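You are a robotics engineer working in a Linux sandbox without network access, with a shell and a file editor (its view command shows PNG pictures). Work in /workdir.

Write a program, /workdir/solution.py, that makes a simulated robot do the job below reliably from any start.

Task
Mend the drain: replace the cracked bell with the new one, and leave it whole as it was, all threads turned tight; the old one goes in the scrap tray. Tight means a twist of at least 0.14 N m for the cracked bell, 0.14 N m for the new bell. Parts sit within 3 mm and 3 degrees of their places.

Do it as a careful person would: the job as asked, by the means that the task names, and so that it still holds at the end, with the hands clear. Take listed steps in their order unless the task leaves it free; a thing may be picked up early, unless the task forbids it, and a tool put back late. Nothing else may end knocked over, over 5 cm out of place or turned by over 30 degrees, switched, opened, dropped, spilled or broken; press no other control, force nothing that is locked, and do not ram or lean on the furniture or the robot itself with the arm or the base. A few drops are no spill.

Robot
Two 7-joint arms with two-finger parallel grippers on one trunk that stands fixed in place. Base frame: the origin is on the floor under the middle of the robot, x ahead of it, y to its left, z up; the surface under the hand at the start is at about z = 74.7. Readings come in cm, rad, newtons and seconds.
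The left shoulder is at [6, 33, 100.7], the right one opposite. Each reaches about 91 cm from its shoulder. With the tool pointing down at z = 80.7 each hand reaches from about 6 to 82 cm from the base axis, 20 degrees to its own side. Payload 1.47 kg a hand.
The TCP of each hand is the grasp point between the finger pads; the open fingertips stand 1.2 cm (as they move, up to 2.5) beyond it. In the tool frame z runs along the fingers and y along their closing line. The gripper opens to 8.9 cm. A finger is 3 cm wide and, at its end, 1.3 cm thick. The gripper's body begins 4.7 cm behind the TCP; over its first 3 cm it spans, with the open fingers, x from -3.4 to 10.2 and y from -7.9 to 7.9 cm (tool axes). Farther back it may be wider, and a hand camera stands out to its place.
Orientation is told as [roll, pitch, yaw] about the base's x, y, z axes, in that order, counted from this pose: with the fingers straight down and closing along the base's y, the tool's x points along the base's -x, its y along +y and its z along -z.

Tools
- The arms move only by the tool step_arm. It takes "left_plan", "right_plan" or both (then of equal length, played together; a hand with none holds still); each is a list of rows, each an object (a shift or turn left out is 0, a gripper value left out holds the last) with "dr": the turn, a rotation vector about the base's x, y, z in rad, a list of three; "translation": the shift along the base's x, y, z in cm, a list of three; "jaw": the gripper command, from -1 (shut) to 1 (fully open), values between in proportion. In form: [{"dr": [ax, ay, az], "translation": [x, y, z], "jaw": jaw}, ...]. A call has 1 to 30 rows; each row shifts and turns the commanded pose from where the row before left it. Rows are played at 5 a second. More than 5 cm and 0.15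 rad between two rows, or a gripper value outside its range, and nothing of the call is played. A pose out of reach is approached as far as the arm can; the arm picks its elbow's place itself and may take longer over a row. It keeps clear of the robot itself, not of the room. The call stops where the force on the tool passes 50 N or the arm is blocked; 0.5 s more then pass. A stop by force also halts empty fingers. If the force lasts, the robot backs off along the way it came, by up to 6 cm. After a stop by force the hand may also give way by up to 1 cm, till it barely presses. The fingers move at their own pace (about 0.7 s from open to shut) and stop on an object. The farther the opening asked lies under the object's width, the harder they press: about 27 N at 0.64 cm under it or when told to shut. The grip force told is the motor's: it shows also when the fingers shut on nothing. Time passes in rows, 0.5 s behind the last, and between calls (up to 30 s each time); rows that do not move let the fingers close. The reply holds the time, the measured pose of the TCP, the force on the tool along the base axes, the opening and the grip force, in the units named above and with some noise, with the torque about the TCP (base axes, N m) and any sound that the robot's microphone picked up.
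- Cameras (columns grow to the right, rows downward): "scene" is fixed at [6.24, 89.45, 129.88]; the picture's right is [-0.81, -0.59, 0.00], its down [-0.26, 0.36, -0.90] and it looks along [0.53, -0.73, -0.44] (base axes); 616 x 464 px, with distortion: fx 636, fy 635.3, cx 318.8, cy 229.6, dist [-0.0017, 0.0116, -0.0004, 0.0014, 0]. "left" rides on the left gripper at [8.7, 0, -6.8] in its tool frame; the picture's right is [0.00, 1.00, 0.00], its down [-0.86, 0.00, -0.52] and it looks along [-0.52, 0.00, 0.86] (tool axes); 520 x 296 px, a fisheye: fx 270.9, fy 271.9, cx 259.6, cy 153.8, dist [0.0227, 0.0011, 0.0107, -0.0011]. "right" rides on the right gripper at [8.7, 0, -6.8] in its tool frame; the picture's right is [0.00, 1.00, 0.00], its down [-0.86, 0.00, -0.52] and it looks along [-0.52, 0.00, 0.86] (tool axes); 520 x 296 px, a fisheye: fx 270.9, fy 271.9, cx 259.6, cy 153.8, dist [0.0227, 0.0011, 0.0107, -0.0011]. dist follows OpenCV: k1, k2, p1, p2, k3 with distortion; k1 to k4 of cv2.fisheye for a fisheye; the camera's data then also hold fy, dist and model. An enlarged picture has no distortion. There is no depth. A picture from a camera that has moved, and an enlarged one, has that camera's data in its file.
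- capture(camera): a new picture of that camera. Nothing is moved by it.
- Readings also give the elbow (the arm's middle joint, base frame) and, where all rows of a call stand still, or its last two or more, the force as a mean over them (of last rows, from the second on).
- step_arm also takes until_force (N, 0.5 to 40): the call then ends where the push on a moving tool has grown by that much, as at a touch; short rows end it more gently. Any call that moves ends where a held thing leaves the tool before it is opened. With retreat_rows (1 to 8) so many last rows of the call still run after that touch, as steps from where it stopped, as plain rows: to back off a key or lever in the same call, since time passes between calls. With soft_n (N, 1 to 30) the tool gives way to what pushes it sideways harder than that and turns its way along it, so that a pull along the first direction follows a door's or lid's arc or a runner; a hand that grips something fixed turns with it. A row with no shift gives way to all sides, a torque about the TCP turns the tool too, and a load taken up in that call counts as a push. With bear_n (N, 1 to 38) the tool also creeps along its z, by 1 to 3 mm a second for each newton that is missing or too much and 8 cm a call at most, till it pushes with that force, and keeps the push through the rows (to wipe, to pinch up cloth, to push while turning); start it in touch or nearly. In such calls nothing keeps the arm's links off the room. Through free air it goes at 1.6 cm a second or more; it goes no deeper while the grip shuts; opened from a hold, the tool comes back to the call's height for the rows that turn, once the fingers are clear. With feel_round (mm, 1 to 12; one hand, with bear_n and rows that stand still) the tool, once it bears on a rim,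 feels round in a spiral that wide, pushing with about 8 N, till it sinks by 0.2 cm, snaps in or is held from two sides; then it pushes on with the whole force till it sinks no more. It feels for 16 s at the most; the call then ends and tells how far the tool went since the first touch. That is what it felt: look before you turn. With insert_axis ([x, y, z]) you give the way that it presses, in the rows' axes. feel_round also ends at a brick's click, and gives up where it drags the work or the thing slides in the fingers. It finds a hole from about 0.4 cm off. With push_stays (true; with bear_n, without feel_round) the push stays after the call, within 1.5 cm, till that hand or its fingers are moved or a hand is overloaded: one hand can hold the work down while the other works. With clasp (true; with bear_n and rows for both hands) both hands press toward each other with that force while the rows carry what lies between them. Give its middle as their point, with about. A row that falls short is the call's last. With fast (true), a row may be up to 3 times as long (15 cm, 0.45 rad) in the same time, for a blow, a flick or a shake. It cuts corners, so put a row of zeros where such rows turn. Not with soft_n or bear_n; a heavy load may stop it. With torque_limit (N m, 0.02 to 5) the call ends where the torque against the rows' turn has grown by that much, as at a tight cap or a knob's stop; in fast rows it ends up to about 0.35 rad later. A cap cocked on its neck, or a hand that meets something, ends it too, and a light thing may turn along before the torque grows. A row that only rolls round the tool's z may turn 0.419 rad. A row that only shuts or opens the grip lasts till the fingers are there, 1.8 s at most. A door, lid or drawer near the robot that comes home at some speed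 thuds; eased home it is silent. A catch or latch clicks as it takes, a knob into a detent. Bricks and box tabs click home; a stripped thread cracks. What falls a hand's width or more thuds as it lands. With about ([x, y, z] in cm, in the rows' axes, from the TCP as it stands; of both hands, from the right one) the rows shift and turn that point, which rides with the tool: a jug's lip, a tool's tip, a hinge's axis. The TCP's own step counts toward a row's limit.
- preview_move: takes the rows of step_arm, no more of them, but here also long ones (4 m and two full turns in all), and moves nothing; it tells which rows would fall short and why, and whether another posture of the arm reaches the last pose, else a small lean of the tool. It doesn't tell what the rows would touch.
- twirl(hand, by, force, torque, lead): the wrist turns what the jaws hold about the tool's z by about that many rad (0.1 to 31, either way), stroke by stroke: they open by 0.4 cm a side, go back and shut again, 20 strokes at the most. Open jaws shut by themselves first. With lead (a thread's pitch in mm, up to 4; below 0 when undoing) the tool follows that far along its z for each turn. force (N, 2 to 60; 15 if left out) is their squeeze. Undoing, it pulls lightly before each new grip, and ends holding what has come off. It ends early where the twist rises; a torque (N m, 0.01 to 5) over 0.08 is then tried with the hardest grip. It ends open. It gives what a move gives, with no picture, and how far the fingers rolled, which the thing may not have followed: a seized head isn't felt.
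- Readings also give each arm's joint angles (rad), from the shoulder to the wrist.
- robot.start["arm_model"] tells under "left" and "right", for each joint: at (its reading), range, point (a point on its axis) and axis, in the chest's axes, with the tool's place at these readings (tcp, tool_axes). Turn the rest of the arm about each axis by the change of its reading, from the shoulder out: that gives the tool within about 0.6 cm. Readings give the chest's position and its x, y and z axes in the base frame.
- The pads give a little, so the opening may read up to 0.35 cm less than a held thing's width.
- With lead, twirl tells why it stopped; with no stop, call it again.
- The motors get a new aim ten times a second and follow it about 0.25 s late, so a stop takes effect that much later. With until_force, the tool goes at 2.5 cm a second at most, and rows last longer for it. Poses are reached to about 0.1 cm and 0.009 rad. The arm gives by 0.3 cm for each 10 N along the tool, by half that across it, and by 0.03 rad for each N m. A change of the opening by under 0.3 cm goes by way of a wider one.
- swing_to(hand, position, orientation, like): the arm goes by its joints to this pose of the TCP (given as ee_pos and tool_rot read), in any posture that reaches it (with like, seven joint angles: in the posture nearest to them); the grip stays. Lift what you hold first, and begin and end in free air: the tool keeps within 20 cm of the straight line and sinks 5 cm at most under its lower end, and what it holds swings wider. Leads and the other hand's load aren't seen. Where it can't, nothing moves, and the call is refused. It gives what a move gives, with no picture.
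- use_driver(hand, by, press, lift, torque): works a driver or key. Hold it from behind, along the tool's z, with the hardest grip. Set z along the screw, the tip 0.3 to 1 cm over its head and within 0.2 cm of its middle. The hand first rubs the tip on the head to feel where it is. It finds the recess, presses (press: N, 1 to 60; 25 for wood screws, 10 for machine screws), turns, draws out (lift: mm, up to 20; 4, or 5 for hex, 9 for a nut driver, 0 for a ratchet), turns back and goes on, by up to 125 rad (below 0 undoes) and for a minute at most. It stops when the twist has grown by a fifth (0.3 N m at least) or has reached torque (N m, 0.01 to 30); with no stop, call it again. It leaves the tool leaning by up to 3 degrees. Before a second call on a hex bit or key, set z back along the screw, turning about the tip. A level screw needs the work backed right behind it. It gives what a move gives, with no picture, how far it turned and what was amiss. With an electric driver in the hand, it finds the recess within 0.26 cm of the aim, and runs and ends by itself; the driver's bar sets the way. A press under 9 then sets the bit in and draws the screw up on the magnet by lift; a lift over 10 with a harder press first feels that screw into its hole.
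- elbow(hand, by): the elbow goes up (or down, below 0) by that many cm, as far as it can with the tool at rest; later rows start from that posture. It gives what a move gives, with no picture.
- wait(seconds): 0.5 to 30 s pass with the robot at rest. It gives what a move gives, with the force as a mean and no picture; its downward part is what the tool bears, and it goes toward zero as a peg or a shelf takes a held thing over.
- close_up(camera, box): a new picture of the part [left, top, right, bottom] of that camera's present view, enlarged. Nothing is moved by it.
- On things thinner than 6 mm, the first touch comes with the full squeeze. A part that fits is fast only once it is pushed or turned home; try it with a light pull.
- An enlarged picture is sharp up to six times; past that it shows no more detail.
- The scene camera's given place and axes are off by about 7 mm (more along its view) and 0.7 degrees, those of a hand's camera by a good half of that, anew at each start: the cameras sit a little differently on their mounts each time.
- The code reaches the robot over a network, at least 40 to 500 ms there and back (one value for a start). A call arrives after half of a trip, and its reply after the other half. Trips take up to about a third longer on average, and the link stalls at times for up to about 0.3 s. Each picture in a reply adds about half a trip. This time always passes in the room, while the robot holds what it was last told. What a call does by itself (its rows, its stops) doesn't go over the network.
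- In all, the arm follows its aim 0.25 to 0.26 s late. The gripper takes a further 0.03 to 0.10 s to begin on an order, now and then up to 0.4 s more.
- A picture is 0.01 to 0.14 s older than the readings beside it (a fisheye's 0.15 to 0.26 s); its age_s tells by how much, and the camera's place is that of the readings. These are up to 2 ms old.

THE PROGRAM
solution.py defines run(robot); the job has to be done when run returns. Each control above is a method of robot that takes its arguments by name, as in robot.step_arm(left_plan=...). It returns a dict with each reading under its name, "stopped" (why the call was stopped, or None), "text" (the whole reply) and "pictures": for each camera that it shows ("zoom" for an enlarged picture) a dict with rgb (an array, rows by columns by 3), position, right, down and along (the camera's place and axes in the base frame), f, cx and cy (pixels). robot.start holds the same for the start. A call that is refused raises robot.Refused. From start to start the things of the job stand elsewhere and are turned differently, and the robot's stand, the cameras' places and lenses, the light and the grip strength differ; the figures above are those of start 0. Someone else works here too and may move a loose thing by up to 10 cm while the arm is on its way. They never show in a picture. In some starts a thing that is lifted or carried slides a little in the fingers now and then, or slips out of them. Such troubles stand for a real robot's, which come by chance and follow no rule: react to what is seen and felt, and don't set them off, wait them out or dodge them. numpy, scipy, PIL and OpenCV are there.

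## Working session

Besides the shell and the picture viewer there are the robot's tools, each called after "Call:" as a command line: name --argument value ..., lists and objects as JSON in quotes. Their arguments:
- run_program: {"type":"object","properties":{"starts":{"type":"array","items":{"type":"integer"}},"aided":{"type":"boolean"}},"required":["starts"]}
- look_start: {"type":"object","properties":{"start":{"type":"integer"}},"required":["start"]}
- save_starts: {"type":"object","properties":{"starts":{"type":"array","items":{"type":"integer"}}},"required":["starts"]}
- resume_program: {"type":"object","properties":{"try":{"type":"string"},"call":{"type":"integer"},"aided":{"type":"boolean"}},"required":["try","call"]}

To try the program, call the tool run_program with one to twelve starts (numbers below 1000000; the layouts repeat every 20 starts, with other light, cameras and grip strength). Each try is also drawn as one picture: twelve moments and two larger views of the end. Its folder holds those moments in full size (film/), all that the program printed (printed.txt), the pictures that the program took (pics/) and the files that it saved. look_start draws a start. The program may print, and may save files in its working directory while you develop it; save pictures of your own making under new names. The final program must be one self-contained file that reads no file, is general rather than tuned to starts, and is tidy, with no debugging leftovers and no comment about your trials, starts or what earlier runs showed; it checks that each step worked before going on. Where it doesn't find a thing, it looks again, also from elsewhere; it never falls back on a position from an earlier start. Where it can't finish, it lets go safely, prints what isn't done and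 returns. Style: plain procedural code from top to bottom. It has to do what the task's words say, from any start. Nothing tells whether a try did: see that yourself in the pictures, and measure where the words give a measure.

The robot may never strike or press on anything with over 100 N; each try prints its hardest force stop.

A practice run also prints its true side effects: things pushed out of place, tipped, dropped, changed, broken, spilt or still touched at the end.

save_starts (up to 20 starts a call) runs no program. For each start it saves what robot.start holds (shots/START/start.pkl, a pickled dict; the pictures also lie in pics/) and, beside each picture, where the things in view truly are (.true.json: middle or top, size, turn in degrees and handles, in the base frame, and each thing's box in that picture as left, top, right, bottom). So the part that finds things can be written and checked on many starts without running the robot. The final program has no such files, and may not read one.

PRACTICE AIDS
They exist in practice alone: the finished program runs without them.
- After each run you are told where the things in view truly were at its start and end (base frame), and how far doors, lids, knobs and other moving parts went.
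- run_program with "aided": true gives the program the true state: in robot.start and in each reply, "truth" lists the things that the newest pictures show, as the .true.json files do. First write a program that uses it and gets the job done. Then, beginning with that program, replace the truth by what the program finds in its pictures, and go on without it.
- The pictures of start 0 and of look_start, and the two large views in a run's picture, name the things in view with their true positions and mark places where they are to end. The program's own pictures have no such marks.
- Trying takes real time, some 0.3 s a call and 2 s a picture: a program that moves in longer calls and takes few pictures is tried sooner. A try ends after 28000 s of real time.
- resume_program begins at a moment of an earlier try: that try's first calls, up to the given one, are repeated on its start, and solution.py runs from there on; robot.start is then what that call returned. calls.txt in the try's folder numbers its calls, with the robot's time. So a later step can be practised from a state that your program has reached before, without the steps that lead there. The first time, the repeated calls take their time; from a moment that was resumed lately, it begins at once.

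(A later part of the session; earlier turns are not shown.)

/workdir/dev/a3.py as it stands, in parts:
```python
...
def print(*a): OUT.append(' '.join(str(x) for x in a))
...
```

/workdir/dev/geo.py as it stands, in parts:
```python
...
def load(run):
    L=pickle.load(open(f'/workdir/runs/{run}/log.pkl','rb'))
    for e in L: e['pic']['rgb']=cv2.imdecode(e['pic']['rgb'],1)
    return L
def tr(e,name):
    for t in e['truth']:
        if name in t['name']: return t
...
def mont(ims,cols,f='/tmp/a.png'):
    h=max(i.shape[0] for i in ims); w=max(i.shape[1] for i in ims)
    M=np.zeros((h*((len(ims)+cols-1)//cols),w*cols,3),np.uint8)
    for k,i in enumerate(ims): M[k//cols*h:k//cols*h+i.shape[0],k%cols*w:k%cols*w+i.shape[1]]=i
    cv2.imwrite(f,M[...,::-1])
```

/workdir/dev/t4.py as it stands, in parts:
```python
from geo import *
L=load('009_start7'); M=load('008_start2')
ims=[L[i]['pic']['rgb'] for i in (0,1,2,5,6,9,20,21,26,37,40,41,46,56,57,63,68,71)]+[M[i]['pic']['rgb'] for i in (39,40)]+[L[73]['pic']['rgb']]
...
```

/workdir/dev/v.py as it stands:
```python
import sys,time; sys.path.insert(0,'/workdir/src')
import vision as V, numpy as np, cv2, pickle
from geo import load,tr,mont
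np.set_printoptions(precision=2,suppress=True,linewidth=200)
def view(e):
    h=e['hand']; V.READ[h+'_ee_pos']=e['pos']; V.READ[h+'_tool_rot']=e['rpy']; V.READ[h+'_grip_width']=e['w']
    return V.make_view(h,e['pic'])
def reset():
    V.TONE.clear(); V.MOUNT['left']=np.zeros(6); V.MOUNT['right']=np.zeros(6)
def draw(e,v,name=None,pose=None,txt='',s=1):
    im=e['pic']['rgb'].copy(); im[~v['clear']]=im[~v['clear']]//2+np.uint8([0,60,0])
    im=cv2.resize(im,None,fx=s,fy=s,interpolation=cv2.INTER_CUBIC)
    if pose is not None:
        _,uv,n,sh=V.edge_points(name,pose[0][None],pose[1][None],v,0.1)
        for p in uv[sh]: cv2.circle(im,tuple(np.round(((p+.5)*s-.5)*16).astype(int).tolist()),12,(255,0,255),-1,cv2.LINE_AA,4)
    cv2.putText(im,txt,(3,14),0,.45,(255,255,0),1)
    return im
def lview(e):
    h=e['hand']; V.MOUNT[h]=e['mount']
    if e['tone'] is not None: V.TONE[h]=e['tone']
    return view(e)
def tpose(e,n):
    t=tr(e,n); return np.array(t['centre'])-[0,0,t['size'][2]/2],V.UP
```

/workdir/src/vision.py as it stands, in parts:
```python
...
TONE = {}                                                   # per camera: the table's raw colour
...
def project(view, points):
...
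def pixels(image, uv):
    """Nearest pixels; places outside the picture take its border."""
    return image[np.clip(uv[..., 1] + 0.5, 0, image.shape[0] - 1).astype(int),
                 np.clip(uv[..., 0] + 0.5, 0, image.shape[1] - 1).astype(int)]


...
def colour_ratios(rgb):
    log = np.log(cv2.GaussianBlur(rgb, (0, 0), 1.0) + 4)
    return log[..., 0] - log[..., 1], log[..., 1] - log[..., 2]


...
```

```bash
cd /workdir && for s in 2 3 4 5 6 10; do echo == $s; grep -n -A14 '^> tighten' runs/015_start$s/out.txt | cut -c1-210 | grep -v '^--' | head -16; done
```

```text
== 2
258:> tighten 
259- twist -0.005 {'left': np.float64(-0.006998000099365395), 'right': np.float64(0.02099099948424643)}
260-  #173 r 30 {'bear_n': 4, 'torque_limit': 0.3, 'about': [0.04490488552406191, 0.07337292546086793, -5.893941084567089]} t 291.8 [45.01, 10.19, 84.85] [-0.007, 0.007, -1.557] F [0.9, -0.2, 0.3] Tz 0.12 w 1.2
261-  #174 r 1  t 293.0 [45.01, 10.19, 84.85] [-0.009, 0.007, -1.56] F [1.0, -0.3, 0.2] Tz 0.49 w 1.25 
262- twist 0.545 {'left': np.float64(-0.006998000099365395), 'right': np.float64(-1.5599685001125065)}
263-  #177 r 1  t 297.1 [45.01, 10.19, 84.85] [-0.007, 0.007, -1.562] F [0.4, 0.3, -0.2] Tz 0.5 w 1.25 
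264-< tighten True
265-> let_go 
266-  #178 r 1  t 298.5 [45.01, 10.19, 84.86] [-0.007, 0.007, -1.562] F [1.2, -0.4, 0.6] Tz 0.02 w 3.41 
267-  #179 r 4  t 300.3 [44.97, 10.28, 91.8] [-0.007, 0.007, -1.562] F [-0.1, 0.2, -0.2] Tz 0.02 w 3.41 
268-< let_go None
269- pic 41 right call 181
270- search new bell 1 v spread [1.0, 1.0, 1.0] sway 0.15 -> [44.95 10.12 79.01] tilt 0.7 score 0.74 err [-0.05  0.15  0.01] ttilt 0 tyaw 91.0
271-< fit_new_bell True
272-> put_back basket
== 3
303:> tighten 
304- twist 0.015 {'left': np.float64(-1.7999945503009425e-05), 'right': np.float64(0.025943998368612275)}
305-  #206 r 30 {'bear_n': 4, 'torque_limit': 0.3, 'about': [-0.09968748145201545, 0.04349560184971324, -5.9583692806803725]} t 296.9 [40.04, 9.91, 84.86] [-0.012, 0.014, -1.552] F [-0.4, -0.8, 0.6] Tz 0.13 w 1
306-  #207 r 1  t 297.9 [40.04, 9.91, 84.86] [-0.01, 0.014, -1.554] F [0.1, 0.2, -0.3] Tz 0.56 w 1.19 
307- twist 0.520 {'left': np.float64(-1.7999945503009425e-05), 'right': np.float64(-1.5539299987850357)}
308-  #210 r 1  t 301.2 [40.04, 9.91, 84.87] [-0.01, 0.016, -1.555] F [0.3, -0.4, 0.2] Tz 0.43 w 1.25 
309-< tighten True
310-> let_go 
311-  #211 r 1  t 302.5 [40.04, 9.91, 84.87] [-0.01, 0.016, -1.555] F [0.1, -1.1, 0.3] Tz 0.02 w 3.38 
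312-  #212 r 4  t 304.0 [40.05, 9.67, 91.79] [-0.009, 0.016, -1.555] F [0.4, 0.0, -0.5] Tz -0.05 w 3.38 
313-< let_go None
314- pic 47 right call 214
315- search new bell 1 v spread [1.0, 1.0, 1.0] sway 0.15 -> [40.07  9.98 78.92] tilt 0.4 score 0.73 err [ 0.06 -0.   -0.08] ttilt 0 tyaw 91.0
316-< fit_new_bell True
317-> put_back basket
== 4
262:> tighten 
263- twist -0.010 {'left': np.float64(0.00300199990163247), 'right': np.float64(-0.004970000161492813)}
264-  #177 r 30 {'bear_n': 4, 'torque_limit': 0.3, 'about': [-0.06394081529283113, 0.08750215480703716, -5.968383887291324]} t 258.5 [40.0, 10.04, 84.91] [-0.011, -0.002, -1.581] F [1.0, -1.2, 0.5] Tz 0.08 w 1.
265-  #178 r 1  t 259.5 [40.0, 10.04, 84.91] [-0.011, -0.002, -1.581] F [0.8, -1.3, -0.4] Tz 0.25 w 1.21 
266- twist 0.505 {'left': np.float64(0.00300199990163247), 'right': np.float64(-1.5810110006655838)}
267-  #181 r 1  t 262.9 [40.0, 10.04, 84.91] [-0.009, -0.002, -1.585] F [-0.1, -0.5, -0.2] Tz 0.45 w 1.21 
268-< tighten True
269-> let_go 
270-  #182 r 1  t 264.1 [40.0, 10.04, 84.91] [-0.009, -0.002, -1.585] F [0.4, -0.5, -0.1] Tz 0.01 w 3.41 
271-  #183 r 4  t 265.7 [40.14, 9.96, 91.79] [-0.009, -0.002, -1.585] F [-0.6, -0.8, -1.1] Tz 0.0 w 3.41 
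272-< let_go None
273- pic 41 right call 185
274- search new bell 1 v spread [1.0, 1.0, 1.0] sway 0.15 -> [39.99 10.12 78.95] tilt 0.5 score 0.78 err [-0.01  0.14 -0.05] ttilt 0 tyaw 90.0
275-< fit_new_bell True
276-> put_back basket
== 5
264:> tighten 
265- twist 0.000 {'left': np.float64(-0.0010020001012320204), 'right': np.float64(0.029999999999999985)}
266-  #179 r 30 {'bear_n': 4, 'torque_limit': 0.3, 'about': [0.0022894755944875556, 0.08532572801756899, -6.000326596746092]} t 310.9 [39.99, 10.06, 85.0] [0.002, 0.0, -1.548] F [-0.8, -1.1, -0.7] Tz 0.12 w 1.2
267-  #180 r 1  t 312.0 [39.99, 10.06, 85.0] [0.002, 0.0, -1.548] F [2.6, 1.2, -1.1] Tz 0.48 w 1.2 
268- twist 0.490 {'left': np.float64(-0.0010020001012320204), 'right': np.float64(-1.5479999999000262)}
269-  #183 r 1  t 316.1 [40.0, 10.06, 85.0] [0.002, 0.0, -1.55] F [0.2, 0.1, -3.6] Tz 0.29 w 1.2 
270-< tighten True
271-> let_go 
272-  #184 r 1  t 317.4 [39.97, 10.18, 85.02] [0.002, 0.0, -1.55] F [0.1, -0.5, 0.0] Tz 0.02 w 3.36 
273-  #185 r 4  t 319.2 [40.07, 10.22, 91.9] [0.0, 0.0, -1.55] F [-0.4, 0.4, 0.1] Tz -0.01 w 3.36 
274-< let_go None
275- pic 41 right call 187
276- search new bell 1 v spread [1.0, 1.0, 1.0] sway 0.15 -> [39.95 10.08 78.94] tilt 0.6 score 0.80 err [-0.05  0.11 -0.06] ttilt 0 tyaw -88.0
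277-< fit_new_bell True
278-> put_back basket
== 6
261:> tighten 
262- twist -0.025 {'left': np.float64(-0.003998000099067022), 'right': np.float64(0.0020109995647805967)}
263-  #176 r 30 {'bear_n': 4, 'torque_limit': 0.3, 'about': [-0.33605652520113694, -0.07777424721516724, -5.9665310066652495]} t 264.1 [45.04, 4.79, 84.85] [-0.011, 0.005, -1.574] F [-0.5, 0.2, 0.7] Tz 0.03 w 1
264-  #177 r 1  t 265.2 [45.04, 4.79, 84.85] [-0.011, 0.004, -1.576] F [0.7, -0.2, 0.8] Tz 0.45 w 1.21 
265- twist 0.740 {'left': np.float64(-0.003998000099067022), 'right': np.float64(-1.5759780002977881)}
266-  #180 r 1  t 268.7 [45.04, 4.79, 84.85] [-0.009, 0.005, -1.581] F [0.1, 0.4, -1.0] Tz 0.29 w 1.23 
267-< tighten True
268-> let_go 
269-  #181 r 1  t 270.1 [45.04, 4.79, 84.85] [-0.009, 0.005, -1.572] F [0.0, -0.4, 0.0] Tz 0.0 w 3.39 
270-  #182 r 4  t 271.6 [45.08, 4.72, 91.82] [-0.011, 0.005, -1.574] F [-0.3, 0.2, -1.2] Tz 0.03 w 3.39 
271-< let_go None
272- pic 41 right call 184
273- search new bell 1 v spread [1.0, 1.0, 1.0] sway 0.15 -> [44.99  4.91 78.91] tilt 0.8 score 0.75 err [-0.02 -0.06 -0.09] ttilt 0 tyaw -90.0
274-< fit_new_bell True
275-> put_back basket
== 10
262:> tighten 
263- twist 0.000 {'left': np.float64(-0.003994000138299922), 'right': np.float64(0.026027999800102036)}
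264-  #177 r 30 {'bear_n': 4, 'torque_limit': 0.3, 'about': [-0.15986112481316184, -0.03745221080640704, -5.89057818794366]} t 239.0 [45.01, 14.94, 84.89] [-0.01, 0.002, -1.55] F [-0.6, 1.3, -0.3] Tz 0.13 w 1.1
265-  #178 r 1  t 239.9 [45.01, 14.94, 84.89] [-0.01, 0.002, -1.552] F [-0.4, 0.8, -0.3] Tz 0.49 w 1.18 
266- twist 0.720 {'left': np.float64(-0.003994000138299922), 'right': np.float64(-1.5519900004151266)}
267-  #181 r 1  t 242.9 [45.0, 14.94, 84.89] [-0.009, 0.002, -1.557] F [0.2, -0.7, -0.9] Tz 0.7 w 1.24 
268-< tighten True
269-> let_go 
270-  #182 r 1  t 243.9 [45.0, 14.94, 84.89] [-0.009, 0.002, -1.548] F [0.1, -0.3, -0.1] Tz 0.03 w 3.4 
271-  #183 r 4  t 245.3 [45.24, 14.96, 91.88] [-0.007, 0.004, -1.548] F [0.3, 0.5, 0.3] Tz 0.02 w 3.4 
272-< let_go None
273- pic 41 right call 185
274- search new bell 1 v spread [1.0, 1.0, 1.0] sway 0.15 -> [45.   14.99 79.02] tilt 0.5 score 0.74 err [0.01 0.01 0.02] ttilt 0 tyaw -88.0
275-< fit_new_bell True
276-> put_back basket
```

```bash
cd /workdir && grep -n -A95 '^> put_back basket' runs/015_start2/out.txt | cut -c1-170 | tail -62
```

```text
306-  #204 l 1  t 346.1 [44.73, 10.09, 91.47] [0.044, -0.019, -0.103] F [0.3, 0.4, -0.2] Tz 0.01 w 1.58 
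307- pic 46 left call 206
308- search basket 1 v spread [0.9, 0.9, 0.9] sway 0.15 -> [44.95 10.11 87.89] tilt 0.4 score 0.41 err [-0.05  0.01 -0.31] ttilt 3 tyaw -89.0
309- yaw 0.2
310- hold True [-0.16 -0.11  3.61] [-0.01  0.05 -1.  ] 6.1
311-  #207 l 6 {'until_force': 4} t 351.3 [44.54, 9.98, 88.88] [0.038, -0.014, -0.108] F [0.1, 1.0, -0.5] Tz 0.01 w 1.58 
312- pic 47 left call 209
313- search basket 1 v spread [0.9, 0.9, 0.9] sway 0.15 -> [44.35 10.16 85.53] tilt 7.3 score 0.44 err [-0.71  0.13 -0.08] ttilt 2 tyaw -90.0
314- yaw 0.3
315- hold True [0.24 0.03 3.35] [ 0.11 -0.   -0.99] 6.5
316-  #210 l 3 {'until_force': 4} t 356.7 [45.1, 9.98, 88.19] [0.019, 0.077, -0.112] F [0.3, 0.5, -1.2] Tz 0.02 w 1.58 
317-< lower 0.9
318-  #211 l 1  t 358.1 [45.13, 9.92, 88.2] [0.012, 0.072, -0.111] F [0.3, -0.8, 0.2] Tz -0.01 w 3.75 
319-  #212 l 6 {'until_force': 3} t 360.4 [45.19, 9.95, 86.85] [0.012, 0.072, -0.111] F [0.0, 1.1, 0.3] Tz -0.01 w 3.75 
320-  #213 l 4  t 362.1 [45.65, 9.8, 93.86] [0.012, 0.07, -0.111] F [0.5, -0.8, -0.1] Tz 0.01 w 3.75 
321- pic 48 left call 215
322- search basket 1 v spread [0.6, 0.6, 0.6] sway 0.00 -> [44.87 10.11 83.85] tilt 0.0 score 0.75 err [-0.13  0.01 -0.05] ttilt 0 tyaw -88.0
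323- yaw 2.1
324-< put_back True
325-> put_back cover
326-> find cover
327-  #216 l 1  t 366.6 [45.67, 9.77, 96.52] [0.012, 0.07, -0.113] F [0.1, 0.3, 0.0] Tz -0.01 w 3.75 
328-  #217 l 10  t 369.5 [46.01, 37.86, 100.59] [0.0, -0.002, 0.002] F [-0.1, -0.7, 0.1] Tz -0.01 w 3.75 
329- pic 49 left call 219
330- search cover 1 v spread [18.0, 18.0, 0.5] sway 0.00 -> [51.01 37.93 74.57] tilt 0.0 score 0.88 err [ 0.01  0.03 -0.13] ttilt 0 tyaw -90.0
331-< find ok
332-> grip_handle cover
333-  #220 l 3  t 374.1 [50.98, 37.88, 96.53] [0.002, 0.004, 0.0] F [0.4, 0.2, 0.1] Tz -0.03 w 4.6 
334-  #221 l 5  t 376.1 [50.97, 38.16, 83.21] [0.0, 0.004, 0.0] F [-0.1, 0.0, 0.1] Tz 0.01 w 4.6 
335- pic 50 left call 223
336- search cover 1 v spread [1.0, 1.0, 1.0] sway 0.15 -> [50.92 37.98 74.7 ] tilt 0.5 score 0.83 err [-0.09  0.09  0.  ] ttilt 0 tyaw -90.0
337- yaw 0.3
338-  #224 l 2  t 380.6 [51.05, 37.96, 78.8] [0.002, 0.002, 0.0] F [0.1, -0.3, 0.3] Tz -0.02 w 4.6 
339- pic 51 left call 226
340- search cover 1 v spread [1.0, 1.0, 1.0] sway 0.15 -> [50.89 37.99 74.7 ] tilt 0.4 score 0.78 err [-0.12  0.09 -0.  ] ttilt 0 tyaw -90.0
341- yaw 0.2
342-  #227 l 1  t 384.7 [50.89, 37.96, 78.6] [-0.007, -0.003, 0.0] F [0.0, 0.5, -0.2] Tz 0.01 w 4.6 
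343-  #228 l 7 {'until_force': 3} t 386.8 [50.92, 37.9, 77.46] [-0.005, -0.003, 0.001] F [1.0, -0.4, 0.1] Tz 0.0 w 4.6 
344-  #229 l 1  t 387.9 [50.9, 37.9, 77.65] [-0.005, -0.003, 0.0] F [-0.8, -0.2, 0.1] Tz -0.01 w 4.6 
345-  #230 l 1  t 389.5 [50.9, 37.91, 77.64] [-0.005, -0.003, 0.001] F [-0.3, -0.5, -0.4] Tz 0.04 w 2.41 
346-< grip_handle ok
347-> carry 
348-  #231 l 8  t 392.0 [50.81, 37.92, 92.52] [-0.005, -0.003, 0.0] F [0.8, 1.1, -1.2] Tz -0.04 w 2.41 
349- pic 52 left call 233
350- search cover 1 v spread [0.9, 0.9, 0.9] sway 0.15 -> [50.88 37.94 89.62] tilt 0.2 score 0.70 err [-0.13  0.04  0.02] ttilt 0 tyaw -90.0
351- yaw 0.2
352- hold True [-0.04  0.04  2.95] [ 0. -0. -1.] 0.2
353-  #234 l 12  t 398.2 [44.86, 10.11, 92.55] [-0.004, -0.001, -0.005] F [1.2, 0.7, -0.9] Tz 0.0 w 2.41 
354-< carry True
355-> lower 
356- pic 53 left call 236
357- search cover 1 v spread [0.9, 0.9, 0.9] sway 0.15 -> [44.85 10.16 89.58] tilt 0.7 score 0.73 err [-0.17  0.06 -0.02] ttilt 0 tyaw -90.0
358- yaw -0.2
359- hold True [-0.03  0.08  2.94] [ 0.01 -0.   -1.  ] 0.2
360-  #237 l 4 {'until_force': 4} t 402.9 [44.77, 9.91, 90.74] [0.002, 0.012, -0.002] F [-0.2, -0.1, -0.4] Tz 0.0 w 2.41 
361- pic 54 left call 239
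362- search cover 1 v spread [0.9, 0.9, 0.9] sway 0.15 -> [44.79 10.02 87.81] tilt 0.6 score 0.70 err [-0.1   0.11  0.01] ttilt 1 tyaw -90.0
363- yaw 0.0
364- hold True [-0.04  0.08  2.94] [ 0. -0. -1.] 0.1
365-  #240 l 1 {'until_force': 4} t 406.8 [44.91, 10.02, 90.25] [-0.01, 0.005, -0.002] F [-0.9, -0.5, -1.1] Tz -0.01 w 2.41 
366-  #241 l 10 {'until_force': 3} t 408.5 [44.95, 10.0, 89.65] [-0.009, 0.005, -0.003] F [0.1, 0.3, 0.9] Tz 0.01 w 2.41 
367-< lower 0.06
```

```bash
cd /workdir/dev && grep -h 'search basket 1 v spread \[0.9' ../runs/015_start*/out.txt | cut -c50-150; python3 - <<'E'
from v import *
L=load('015_start2'); ims=[]
for i in (44,45,46,47):
    e=L[i]; v=lview(e); t=tr(e,'basket'); print(i,e['tag'],t)
    ims.append(draw(e,v,'basket',tpose(e,'basket'),str(i),s=1.5))
mont(ims,2)
E
```

```text
15 -> [44.99 15.3  89.47] tilt 0.2 score 0.83 err [ 0.1   0.1  -0.03] ttilt 0 tyaw -90.0
15 -> [35.01 35.94 78.72] tilt 0.2 score 0.83 err [ 0.11  0.04 -0.08] ttilt 0 tyaw -90.0
15 -> [35.06 36.06 75.79] tilt 0.3 score 0.82 err [ 0.15  0.05 -0.01] ttilt 1 tyaw -90.0
15 -> [35.16 36.27 89.59] tilt 0.1 score 0.82 err [ 0.06  0.07 -0.01] ttilt 0 tyaw -90.0
15 -> [45.04 15.06 87.89] tilt 0.2 score 0.82 err [ 0.15  0.06 -0.01] ttilt 0 tyaw -90.0
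15 -> [44.98 15.12 85.07] tilt 0.3 score 0.82 err [ 0.08  0.01 -0.03] ttilt 0 tyaw -90.0
15 -> [44.73  9.98 88.93] tilt 4.4 score 0.42 err [-0.19 -0.05 -0.48] ttilt 0 tyaw -90.0
15 -> [34.64 32.45 78.75] tilt 4.9 score 0.41 err [-0.22  0.05 -0.36] ttilt 4 tyaw -85.0
15 -> [34.87 32.01 75.97] tilt 0.1 score 0.42 err [-0.23  0.11 -0.43] ttilt 5 tyaw -85.0
15 -> [34.91 31.87 89.02] tilt 2.3 score 0.43 err [-0.18  0.02 -0.28] ttilt 0 tyaw -83.0
15 -> [44.95 10.11 87.89] tilt 0.4 score 0.41 err [-0.05  0.01 -0.31] ttilt 3 tyaw -89.0
15 -> [44.35 10.16 85.53] tilt 7.3 score 0.44 err [-0.71  0.13 -0.08] ttilt 2 tyaw -90.0
15 -> [39.9  10.04 89.54] tilt 0.1 score 0.80 err [-0.    0.04  0.04] ttilt 0 tyaw -86.0
15 -> [28.95 28.92 78.77] tilt 0.1 score 0.80 err [ 0.05  0.02 -0.03] ttilt 0 tyaw -86.0
15 -> [29.15 29.08 75.86] tilt 0.2 score 0.75 err [ 0.05 -0.02  0.06] ttilt 0 tyaw -86.0
15 -> [29.09 29.24 89.5 ] tilt 0.5 score 0.81 err [0.08 0.04 0.  ] ttilt 0 tyaw -86.0
15 -> [40.04 10.11 87.91] tilt 0.1 score 0.79 err [0.04 0.01 0.01] ttilt 0 tyaw -90.0
15 -> [40.19  9.94 85.11] tilt 0.2 score 0.81 err [0.09 0.03 0.01] ttilt 0 tyaw -90.0
15 -> [39.91 10.25 89.34] tilt 0.1 score 0.81 err [-0.09  0.05 -0.06] ttilt 0 tyaw -90.0
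15 -> [28.99 30.06 78.79] tilt 0.2 score 0.82 err [-0.11  0.05 -0.01] ttilt 0 tyaw -90.0
15 -> [28.97 29.9  75.84] tilt 0.2 score 0.78 err [-0.13  0.   -0.06] ttilt 0 tyaw -90.0
15 -> [28.85 30.04 89.19] tilt 0.3 score 0.76 err [-0.06  0.04 -0.01] ttilt 0 tyaw -87.0
15 -> [39.81 10.04 88.  ] tilt 0.2 score 0.79 err [-0.09  0.05 -0.  ] ttilt 0 tyaw -90.0
15 -> [39.81 10.11 85.04] tilt 0.3 score 0.81 err [-0.09  0.1  -0.06] ttilt 0 tyaw -90.0
15 -> [39.95  9.8  89.55] tilt 0.2 score 0.81 err [-0.16  0.    0.05] ttilt 0 tyaw -90.0
15 -> [29.43 29.25 78.4 ] tilt 0.1 score 0.82 err [-0.17 -0.05 -0.  ] ttilt 0 tyaw -86.0
15 -> [28.87 28.81 75.93] tilt 0.1 score 0.78 err [-0.12  0.01  0.03] ttilt 0 tyaw -86.0
15 -> [29.07 28.92 89.37] tilt 0.2 score 0.81 err [-0.13  0.02 -0.03] ttilt 0 tyaw -82.0
15 -> [40.05 10.19 87.98] tilt 0.2 score 0.85 err [-0.15 -0.   -0.02] ttilt 0 tyaw -90.0
15 -> [40.02  9.9  85.17] tilt 0.4 score 0.86 err [-0.07 -0.01 -0.03] ttilt 0 tyaw -90.0
15 -> [44.96  4.77 89.37] tilt 0.1 score 0.79 err [-0.04 -0.13 -0.13] ttilt 0 tyaw -90.0
15 -> [34.01 24.87 78.75] tilt 0.1 score 0.78 err [ 0.01 -0.03 -0.05] ttilt 0 tyaw -90.0
15 -> [33.99 24.91 75.8 ] tilt 0.3 score 0.75 err [-0.02 -0.09 -0.1 ] ttilt 0 tyaw -90.0
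15 -> [33.94 24.87 89.33] tilt 0.0 score 0.77 err [ 0.04 -0.03 -0.07] ttilt 0 tyaw -90.0
15 -> [45.03  4.9  87.97] tilt 0.2 score 0.75 err [ 0.02 -0.11 -0.13] ttilt 0 tyaw -90.0
15 -> [45.04  4.94 85.19] tilt 0.4 score 0.83 err [ 0.05 -0.05 -0.11] ttilt 0 tyaw -90.0
44 grip_handle basket {'name': 'strainer basket', 'centre': [35.1, 31.9, 76.0], 'size': [14.0, 14.0, 2.6], 'yaw': -85.0, 'tilt': 0, 'foot_top_z': [74.7, 77.3]}
45 measure_hold  {'name': 'strainer basket', 'centre': [35.1, 31.9, 90.6], 'size': [14.0, 14.0, 2.6], 'yaw': -83.0, 'tilt': 0, 'foot_top_z': [89.2, 91.9]}
46 measure_hold  {'name': 'strainer basket', 'centre': [45.0, 10.1, 89.5], 'size': [14.0, 14.0, 2.6], 'yaw': -89.0, 'tilt': 3, 'foot_top_z': [87.8, 91.2]}
47 measure_hold  {'name': 'strainer basket', 'centre': [44.9, 10.0, 86.9], 'size': [14.0, 14.0, 2.6], 'yaw': -90.0, 'tilt': 2, 'foot_top_z': [85.3, 88.6]}
```

View /tmp/a.png

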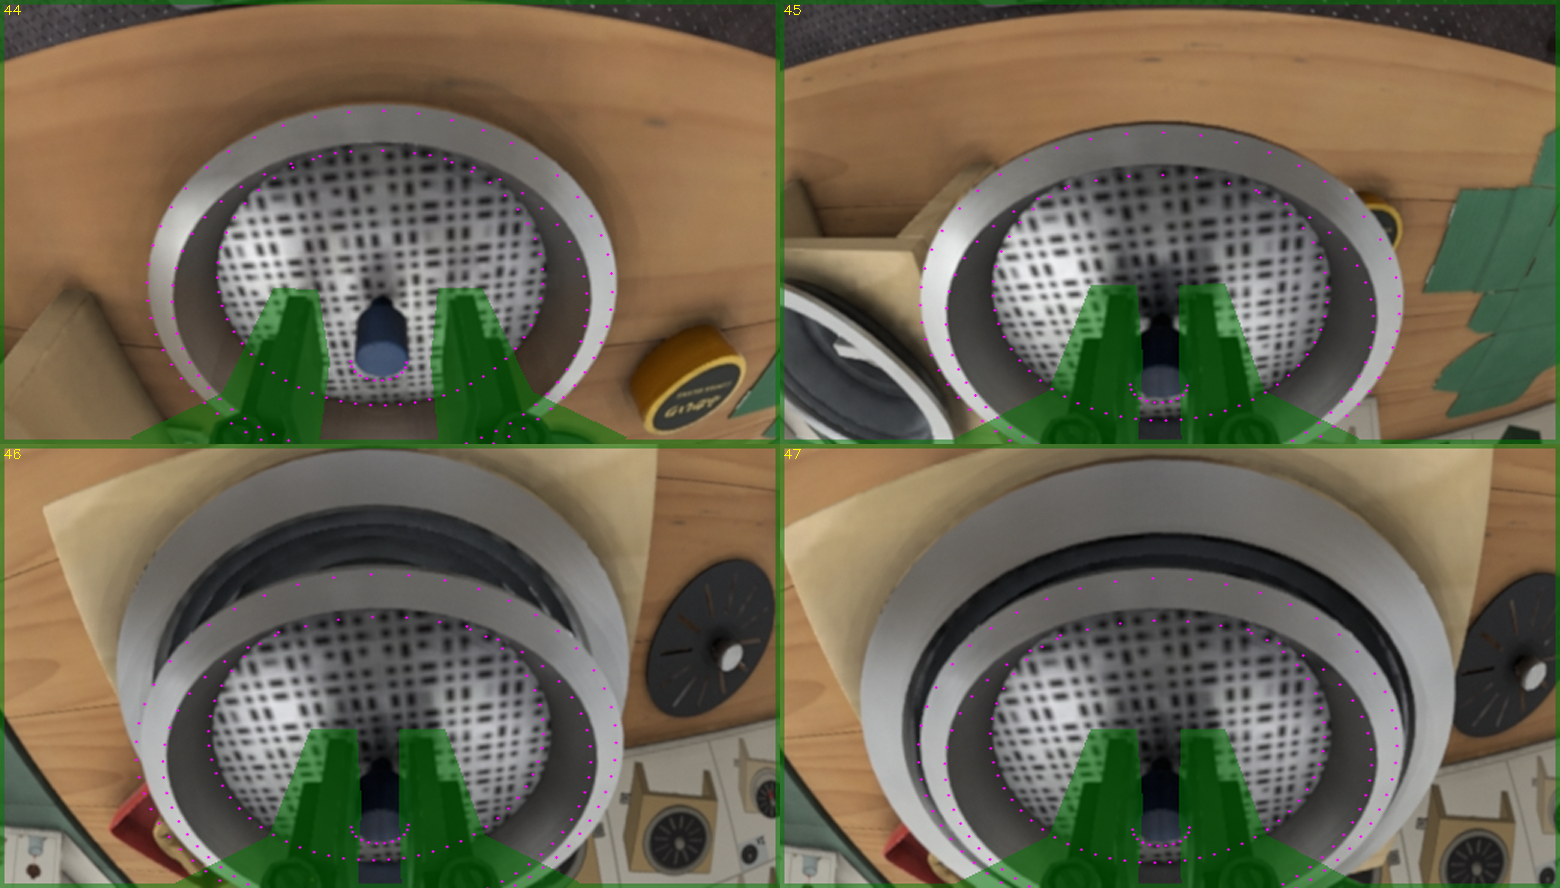

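```bash
cd /workdir/dev && python3 - <<'E'
from v import *
for run in ('015_start2','015_start3','015_start4','015_start5','015_start6','015_start10','013_start7','013_start9'):
  L=load(run); out=[]
  for i,e in enumerate(L):
    t=tr(e,'basket')
    if not t or e['hand']!='left' or not ('basket' in e['tag'] or 'measure' in e['tag']): continue
    if np.linalg.norm(np.array(t['centre'])[:2]-e['pos'][:2])>8 or e['pos'][2]-t['centre'][2]>25: continue
    if tr(e,'cover') and np.linalg.norm(np.array(t['centre'])[:2]-tr(e,'cover')['centre'][:2])<3: continue
    v=lview(e); f,a=tpose(e,'basket')
    uv=V.project(v,f+2.55*a); rgb=(e['pic']['rgb']*V.WOOD/V.TONE['left']).astype(np.float32); r,y=V.colour_ratios(rgb)
    out.append('%d:(%.2f,%.2f)'%(i,V.pixels(r,uv),V.pixels(y,uv)))
  print(run,V.TONE['left'],*out[:10])
E
```

```text
015_start2 [136. 103.  70.] 14:(-0.28,-0.35) 15:(-0.28,-0.35) 16:(-0.21,-0.30) 17:(-0.11,-0.18) 18:(-0.10,-0.18) 19:(-0.08,-0.14) 20:(-0.37,-0.41) 42:(-0.39,-0.41) 43:(-0.26,-0.33) 44:(-0.19,-0.28)
015_start3 [128.  96.  66.] 14:(-0.40,-0.39) 15:(-0.40,-0.40) 16:(-0.30,-0.34) 17:(-0.36,-0.38) 19:(-0.39,-0.39) 21:(-0.40,-0.41) 22:(-0.30,-0.33) 23:(-0.26,-0.30) 24:(-0.36,-0.38) 25:(-0.41,-0.41)
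015_start4 [171. 128.  82.] 14:(-0.33,-0.37) 15:(-0.30,-0.37) 16:(-0.21,-0.31) 17:(-0.14,-0.24) 18:(-0.16,-0.28) 19:(-0.17,-0.26) 20:(-0.36,-0.39) 42:(-0.36,-0.39) 43:(-0.33,-0.39) 44:(-0.23,-0.33)
015_start5 [166. 124.  87.] 14:(-0.35,-0.37) 15:(-0.34,-0.38) 16:(-0.25,-0.32) 17:(-0.16,-0.26) 18:(-0.20,-0.26) 19:(-0.19,-0.31) 20:(-0.36,-0.38) 42:(-0.37,-0.39) 43:(-0.34,-0.38) 44:(-0.24,-0.31)
015_start6 [150. 104.  68.] 14:(-0.36,-0.41) 15:(-0.36,-0.41) 16:(-0.23,-0.33) 17:(-0.17,-0.28) 18:(-0.22,-0.31) 19:(-0.18,-0.29) 20:(-0.37,-0.41) 42:(-0.35,-0.39) 43:(-0.35,-0.40) 44:(-0.27,-0.36)
015_start10 [170. 132.  96.] 14:(-0.33,-0.36) 15:(-0.34,-0.36) 16:(-0.24,-0.31) 17:(-0.21,-0.28) 18:(-0.26,-0.32) 19:(-0.29,-0.34) 20:(-0.38,-0.38) 42:(-0.39,-0.38) 43:(-0.36,-0.37) 44:(-0.25,-0.32)
013_start7 [149. 118.  79.] 14:(-0.34,-0.38) 15:(-0.33,-0.38) 16:(-0.24,-0.32) 17:(-0.21,-0.24) 18:(-0.17,-0.23) 19:(-0.17,-0.24) 20:(-0.36,-0.38) 41:(-0.38,-0.40) 42:(-0.34,-0.39) 43:(-0.25,-0.32)
013_start9 [151. 110.  76.] 14:(-0.31,-0.35) 15:(-0.34,-0.36) 16:(-0.23,-0.30) 17:(-0.19,-0.24) 18:(-0.21,-0.31) 19:(-0.20,-0.30) 20:(-0.40,-0.40) 41:(-0.40,-0.40) 42:(-0.35,-0.37) 43:(-0.26,-0.32)
```

```bash
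cd /workdir && python3 dev/sum.py 01[1-4] 2>&1 | cut -c1-220; for r in 015_start3 015_start5; do echo == $r; grep -B7 -A16 '< carry False' runs/$r/out.txt | cut -c1-230; done
```

```text
011_start3  
      cover [ 0.   0.  87.9] y-90 t0 basket [ 0.   0.  85.2] y-90 t0 new [-10.1 -16.9  77.1] y37 t0 old-tray 
011_start8  
      cover [ 0.   0.  87.9] y-90 t0 basket [ 0.   0.  85.2] y-90 t0 new [ -9.2 -26.4  77.1] y-30 t0 old-tray 
011_start9  
      cover [ 0.   0.  87.9] y-90 t0 basket [ 0.   0.  85.2] y-90 t0 new [ -7.5 -24.3  77.1] y-155 t0 old-tray 
012_start7 Not done: the cracked bell is not in the tray |cover 0.02 |baske -0.03 |scrap grasp=X grasp=X grasp=X grasp=X grasp=X grasp=X scrap_old_bell=X
      cover [ 9.1 24.  75.9] y-90 t0 basket [-8.9 23.1 76. ] y-90 t0 new [ -3.4 -20.3  77.1] y121 t0 old-tray [-14.4  21.9   5.2]
013_start7 The drain is mended. |cover -0.0 |baske -0.03 |scrap -0.09 |fit_n 0.01 |baske -0.07 |cover 0.05
      cover [ 0.  -0.1 87.9] y-90 t0 basket [ 0.1  0.  85.2] y-90 t0 new [ 0.   0.  81.4] y-89 t0 old-tray [-0.4 -0.4  1.3]
013_start9 The drain is mended. |cover 0.03 |baske -0.02 |scrap 0.0 |fit_n 0.02 |baske -0.03 |cover 0.14 0.08
      cover [ 0.1 -0.1 87.9] y-90 t0 basket [ 0.1 -0.1 85.2] y-90 t0 new [ 0.   0.  81.4] y-89 t0 old-tray [-1.1  0.6  1.3]
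Traceback (most recent call last):
  File "/workdir/dev/sum.py", line 3, in <module>
    t=open(d+'/out.txt').read().split('\n'); ev=[]
      ~~~~^^^^^^^^^^^^^^
FileNotFoundError: [Errno 2] No such file or directory: '/workdir/runs/014_start7/out.txt'
== 015_start3
  #67 l 1  t 87.1 [40.1, 10.03, 87.82] [0.0, 0.002, 0.0] F [-0.3, -0.1, -0.6] Tz 0.0 w 3.79 
  #68 l 7 {'until_force': 3} t 88.9 [40.07, 10.07, 86.71] [0.0, 0.002, 0.0] F [-1.3, -0.1, 0.5] Tz -0.02 w 3.79 
  #69 l 1  t 89.8 [40.07, 10.06, 86.95] [0.0, 0.002, 0.0] F [0.0, -0.6, -0.7] Tz 0.02 w 3.79 
  #70 l 1  t 91.1 [40.07, 10.06, 86.95] [0.0, 0.002, 0.0] F [0.2, 0.4, 0.2] Tz 0.0 w 1.65 
< grip_handle ok
> carry 
  #71 l 3  t 92.4 [40.25, 10.11, 92.61] [-0.001, 0.0, 0.0] F [-0.4, 0.5, -0.1] Tz 0.0 w 0.01 
< carry False
> let_go 
  #72 l 1  t 93.7 [40.25, 10.11, 92.59] [0.0, 0.002, 0.0] F [-0.4, -0.3, 0.0] Tz -0.03 w 3.89 
  #73 l 4  t 95.1 [39.99, 10.08, 99.58] [0.0, 0.002, 0.0] F [0.7, 0.0, -0.7] Tz 0.0 w 3.89 
< let_go None
> find basket
  #74 l 2  t 96.2 [35.14, 10.0, 100.62] [-0.002, -0.001, 0.0] F [-0.6, 0.4, 0.5] Tz -0.03 w 3.89 
 pic 17 left call 76
  #77 l 4  t 99.2 [29.47, 19.04, 105.46] [-0.002, 0.0, 0.0] F [-0.9, -0.2, -0.2] Tz -0.03 w 3.89 
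 pic 18 left call 79
 search basket 2 v spread [30.0, 36.0, 0.5] sway 0.00 -> [45.73  7.04 74.24] tilt 0.0 score 0.50 err [ 5.73 -2.96 -9.66] ttilt 0 tyaw -86.0
 search basket 2 v spread [24.0, 30.0, 8.9] sway 3.14 -> [40.41 10.12 88.79] tilt 175.3 score 0.79 err [0.34 0.05 2.3 ] ttilt 0 tyaw -86.0
< find ok
> find basket
  #80 l 4  t 113.4 [35.34, 10.24, 100.66] [0.004, 0.0, 0.002] F [0.0, -0.8, 0.2] Tz 0.01 w 3.89 
 pic 19 left call 82
  #83 l 4  t 116.4 [29.4, 19.23, 105.51] [-0.002, -0.005, 0.0] F [0.1, 0.0, 0.9] Tz 0.03 w 3.89 
== 015_start5
  #202 l 1  t 349.8 [29.21, 28.98, 77.81] [0.004, -0.002, 0.0] F [0.3, 0.0, 0.4] Tz 0.0 w 3.76 
  #203 l 1  t 351.4 [29.16, 29.01, 77.79] [0.005, -0.002, 0.0] F [-0.4, -0.7, -0.4] Tz 0.01 w 1.61 
< grip_handle ok
> carry 
  #204 r 1  t 352.6 [31.99, -4.13, 104.55] [0.002, -0.002, -0.002] F [-0.6, 0.0, -0.5] Tz 0.0 w 3.36 
  #205 r 7  t 355.0 [32.0, -22.98, 104.45] [0.004, 0.0, -0.002] F [-0.8, 1.2, -0.2] Tz -0.04 w 3.36 
  #206 l 8  t 357.4 [29.26, 29.15, 88.17] [0.002, -0.01, 0.003] F [-0.4, 0.0, 1.7] Tz 0.03 w 0.0 ['stopped in row 7 (left hand): the held thing left the tool; the commanded pose is now the measured one']
< carry False
> let_go 
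  #207 l 1  t 358.9 [29.14, 29.12, 87.91] [0.002, -0.007, 0.002] F [0.2, 0.3, 0.4] Tz 0.03 w 3.8 
  #208 l 4  t 360.7 [29.21, 29.1, 94.76] [0.004, -0.007, 0.0] F [0.9, -0.4, -1.0] Tz 0.0 w 3.8 
< let_go None
> find basket
  #209 l 1  t 361.9 [29.2, 28.93, 96.73] [0.002, -0.009, 0.002] F [0.1, -0.1, -0.3] Tz 0.0 w 3.8 
  #210 l 3  t 363.5 [24.07, 29.23, 100.35] [0.003, -0.005, 0.002] F [-0.3, -1.5, 0.3] Tz -0.03 w 3.8 
 pic 45 left call 212
  #213 l 4  t 367.5 [18.33, 38.44, 105.59] [-0.003, 0.002, -0.003] F [0.5, 0.2, 0.3] Tz -0.01 w 3.8 
 pic 46 left call 215
 search basket 2 v spread [30.0, 36.0, 0.5] sway 0.00 -> [29.22 29.12 74.66] tilt 0.0 score 0.92 err [ 0.02  0.02 -0.04] ttilt 0 tyaw -82.0
 search basket 2 v spread [24.0, 30.0, 8.9] sway 3.14 -> [29.23 29.11 74.65] tilt 0.1 score 0.92 err [ 0.02  0.01 -0.05] ttilt 0 tyaw -82.0
< find ok
> grip_handle basket
  #216 l 6  t 377.5 [29.22, 28.89, 96.83] [0.002, 0.009, -0.004] F [0.3, 0.5, 0.0] Tz -0.03 w 3.8 
  #217 l 5  t 379.5 [29.18, 29.14, 83.22] [-0.004, -0.006, 0.002] F [-0.2, -0.4, 0.3] Tz 0.0 w 3.8 
```

```bash
cd /workdir && for d in runs/00[5-9]* runs/010*; do n=$(grep -c 'left the tool' $d/out.txt 2>/dev/null); [ "$n" != 0 ] && [ -n "$n" ] && { echo == $d; grep -B3 'left the tool' $d/out.txt | cut -c1-200; }; done 2>/dev/null | head -70; ls runs/009_start2; cat runs/009_start*/printed.txt | cut -c1-200 | head -20
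```

```text
== runs/009_start5
  held slotted drain cover carried slotted drain cover [ 0.07 -0.01 -1.76] yaw 270 tilt 0 w 2.39 t 37.9 z 92.86
  held slotted drain cover carried slotted drain cover [ 0.06 -0.06 -1.75] yaw 270 tilt 0 w 2.39 t 40.1 z 92.95
  held slotted drain cover carried slotted drain cover [ -1.48   4.82 -16.74] yaw 278 tilt 1 w 1.76 t 42.4 z 93.14
mv[41.5  26.89 93.    0.  ] t 44.3 [41.67, 26.88, 93.05] [-0.002, 0.0, 0.004] F [0.4, 0.9, -1.0] T [-0.12, 0.0, 0.01] w 0.0 22.6 ['stopped in row 1 (left hand): the held thing left the tool; the comma
calls.txt
film
film.png
log.pkl
out.txt
pics
printed.txt
solution.py
```

```bash
cd /workdir/dev && python3 - <<'E'
from v import *
for run in ('010_start7','010_start8','010_start1','010_start6','010_start27','010_start28','008_start2'):
  L=load(run)
  for i,e in enumerate(L):
    if 'fallen' in e['tag'] or 'lost' in e['tag']:
        n=e['tag'].replace('fallen ','').replace(' lost','').split()
        nm='cover' if 'cover' in e['tag'] else 'basket' if 'basket' in e['tag'] else 'cracked' if 'cracked' in e['tag'] else 'new bell'
        t=tr(e,nm); print(run,i,e['hand'],e['tag'],np.round(e['pos']),(t['centre'],t['tilt']) if t else None)
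E
```

```text
010_start7 4 left fallen slotted drain cover [ 38.  22. 103.] ([39.3, 22.4, 82.2], 78)
010_start7 7 right fallen new bell [ 35. -33. 103.] ([35.9, -33.5, 77.1], 149)
010_start8 2 left fallen slotted drain cover [ 44.  28. 103.] ([45.5, 27.7, 82.2], 74)
010_start8 5 right fallen new bell [ 30. -27. 103.] ([30.8, -27.2, 77.1], 149)
010_start1 4 left fallen slotted drain cover [ 44.  12. 103.] ([45.5, 11.6, 88.5], 12)
010_start1 8 right fallen new bell [ 43.   6. 103.] ([44.1, 6.3, 89.1], 9)
010_start6 2 left fallen slotted drain cover [ 44.  19. 103.] ([45.3, 18.7, 81.8], 63)
010_start6 5 right fallen new bell [ 40. -13. 103.] ([41.1, -12.5, 77.1], 149)
010_start27 2 left fallen slotted drain cover [ 39.  22. 103.] ([40.5, 22.4, 82.2], 78)
010_start27 6 right fallen new bell [ 31.  -9. 103.] ([32.6, -8.6, 77.1], 149)
010_start28 7 left fallen strainer basket [ 43.  15. 103.] ([44.5, 15.0, 85.7], 5)
010_start28 10 right fallen new bell [ 43.  12. 103.] ([44.1, 11.3, 88.9], 31)
008_start2 40 right cracked bell lost [53.  2. 94.] ([47.8, 9.4, 83.9], 140)
008_start2 41 right cracked bell lost [53.  2. 94.] ([47.8, 9.4, 83.9], 140)
```

```bash
cd /workdir && grep -n -i -B8 -A8 'fallen' runs/010_start7/solution.py | cut -c1-220 | head -60; grep -n -i 'fallen\|drop' runs/010_start{7,8,6,27}/out.txt | cut -c1-220; grep -n -B6 -A3 'lost' runs/008_start2/out.txt | cut -c1-220; grep -l 'lost\|left the tool' runs/00[5-9]*/out.txt
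```

```text
143-        mv(robot,h,[*(d+u*(s-sg*4.8)),zc])
144-        v=[*(u*sg*2.4),0]
145-        act(robot,h,[{'translation':v}]*2+[{'translation':v,'jaw':-0.1}]+[{'translation':v}]); CMD[h][:2]+=u*sg*9.6
146-        mv(robot,h,[CMD[h][0]-2,CMD[h][1],104],yaw=0)
147-        t=see(robot,h,n,'drop '+n)
148-        if t is None: print('DROP',n,sg,round(s,1),'unseen'); return False
149-        print('DROP',n,sg,round(s,1),np.round(np.array(t['centre'])-[*d,0],1),'tilt',t['tilt'])
150-        if t['tilt']>3:
151:            c=K(n); mv(robot,h,[c[0]-1,c[1],103]); snap(robot,h,'fallen '+n); return np.linalg.norm(c[:2]-d)>14 or n=='cracked bell'
152-    quick(robot,h,n,top,yawf(),4); mv(robot,h,[*CMD[h][:2],zc]); mv(robot,h,[*home,zc]); mv(robot,h,[*home,zlow+1.5]); mv(robot,h,[*home,zlow-2],step=.4,until_force=3); jaw(robot,h,4); mv(robot,h,[*home,100]); return
153-def job(robot):
154-    note(robot.start); L,R='left','right'; init(L); init(R)
155-    for x in robot.start['truth']:
156-        if 'tilt' in x: KNOWN[x['name']]=x
157-    rng=np.random.default_rng(int(S['left_ee_pos'][0]*1000+S['left_ee_pos'][1]*77+robot.start['pictures']['left']['rgb'].sum())%100000)
158-    C,B,O,N='slotted drain cover','strainer basket','cracked bell','new bell'
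159-    d=K(C)[:2]
runs/010_start7/out.txt:1:MOVED drop slotted drain cover slotted drain cover [40.0, 10.0, 87.9] -90.0 -> [40.4, 14.7, 88.7] -88.0 0
runs/010_start7/out.txt:2:DROP slotted drain cover 1 1.1 [ 0.4  4.7 88.7] tilt 0
runs/010_start7/out.txt:3:MOVED drop slotted drain cover slotted drain cover [40.4, 14.7, 88.7] -88.0 -> [40.7, 17.6, 88.7] -87.0 0
runs/010_start7/out.txt:4:DROP slotted drain cover 1 3.8 [ 0.7  7.6 88.7] tilt 0
runs/010_start7/out.txt:5:MOVED drop slotted drain cover slotted drain cover [40.7, 17.6, 88.7] -87.0 -> [39.3, 22.4, 82.2] -90.0 78
runs/010_start7/out.txt:6:DROP slotted drain cover 1 11.4 [-0.7 12.4 82.2] tilt 78
runs/010_start7/out.txt:7:MOVED drop new bell new bell [36.6, -10.3, 77.1] 121.0 -> [35.9, -33.5, 77.1] 161.0 149
runs/010_start7/out.txt:8:DROP new bell -1 13.0 [ -4.1 -43.5  77.1] tilt 149
runs/010_start8/out.txt:1:MOVED drop slotted drain cover slotted drain cover [45.0, 15.0, 87.9] -90.0 -> [45.5, 27.7, 82.2] -109.0 74
runs/010_start8/out.txt:2:DROP slotted drain cover 1 10.3 [ 0.5 12.7 82.2] tilt 74
runs/010_start8/out.txt:4:MOVED drop new bell new bell [35.8, -11.4, 77.1] -30.0 -> [30.8, -27.2, 77.1] 34.0 149
runs/010_start8/out.txt:5:DROP new bell -1 13.5 [-14.2 -42.2  77.1] tilt 149
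runs/010_start6/out.txt:1:MOVED drop slotted drain cover slotted drain cover [45.0, 5.0, 87.9] -90.0 -> [45.3, 18.7, 81.8] -92.0 63
runs/010_start6/out.txt:2:DROP slotted drain cover 1 14.3 [ 0.3 13.7 81.8] tilt 63
runs/010_start6/out.txt:3:MOVED drop new bell new bell [37.1, -17.8, 77.1] -153.0 -> [41.1, -12.5, 77.1] -98.0 149
runs/010_start6/out.txt:4:MOVED drop new bell scrap tray [54.9, -18.8, 76.2] -71.0 -> [55.3, -18.8, 76.2] -71.0 0
runs/010_start6/out.txt:5:DROP new bell -1 12.0 [ -3.9 -17.5  77.1] tilt 149
runs/010_start27/out.txt:1:MOVED drop slotted drain cover slotted drain cover [40.0, 10.0, 87.9] -90.0 -> [40.5, 22.4, 82.2] -53.0 78
runs/010_start27/out.txt:2:DROP slotted drain cover 1 12.4 [ 0.5 12.4 82.2] tilt 78
runs/010_start27/out.txt:3:MOVED drop new bell new bell [36.6, -10.4, 77.1] 121.0 -> [39.8, 8.4, 86.7] 120.0 0
runs/010_start27/out.txt:4:DROP new bell -1 2.4 [-0.2 -1.6 86.7] tilt 0
runs/010_start27/out.txt:5:MOVED drop new bell new bell [39.8, 8.4, 86.7] 120.0 -> [32.6, -8.6, 77.1] -46.0 149
runs/010_start27/out.txt:6:MOVED drop new bell scrap tray [54.4, -11.9, 76.2] -72.0 -> [54.8, -11.9, 76.2] -73.0 0
runs/010_start27/out.txt:7:DROP new bell 1 13.4 [ -7.4 -18.6  77.1] tilt 149
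runs/009_start3/out.txt
runs/009_start5/out.txtgrep: runs/008_start2/out.txt: No such file or directory
```

```bash
cd /workdir/dev && python3 - <<'E'
from v import *
ims=[]
for run,i in (('010_start7',7),('010_start6',5),('010_start28',10),('008_start2',40),('010_start7',4),('010_start6',2)):
    L=load(run); e=L[i]; ims.append(e['pic']['rgb'])
L=load('015_start4')
for i in (24,25,26,27,28,29,30,31,32,33): print(i,L[i]['tag'])
ims+= [L[28]['pic']['rgb'],L[31]['pic']['rgb'],L[35]['pic']['rgb']]
mont(ims,3)
E
```

```text
24 
25 
26 
27 find cracked bell
28 grip_handle cracked bell
29 grip_handle cracked bell
30 measure_hold 
31 scrap_old_bell 
32 measure_hold 
33 measure_hold 
```

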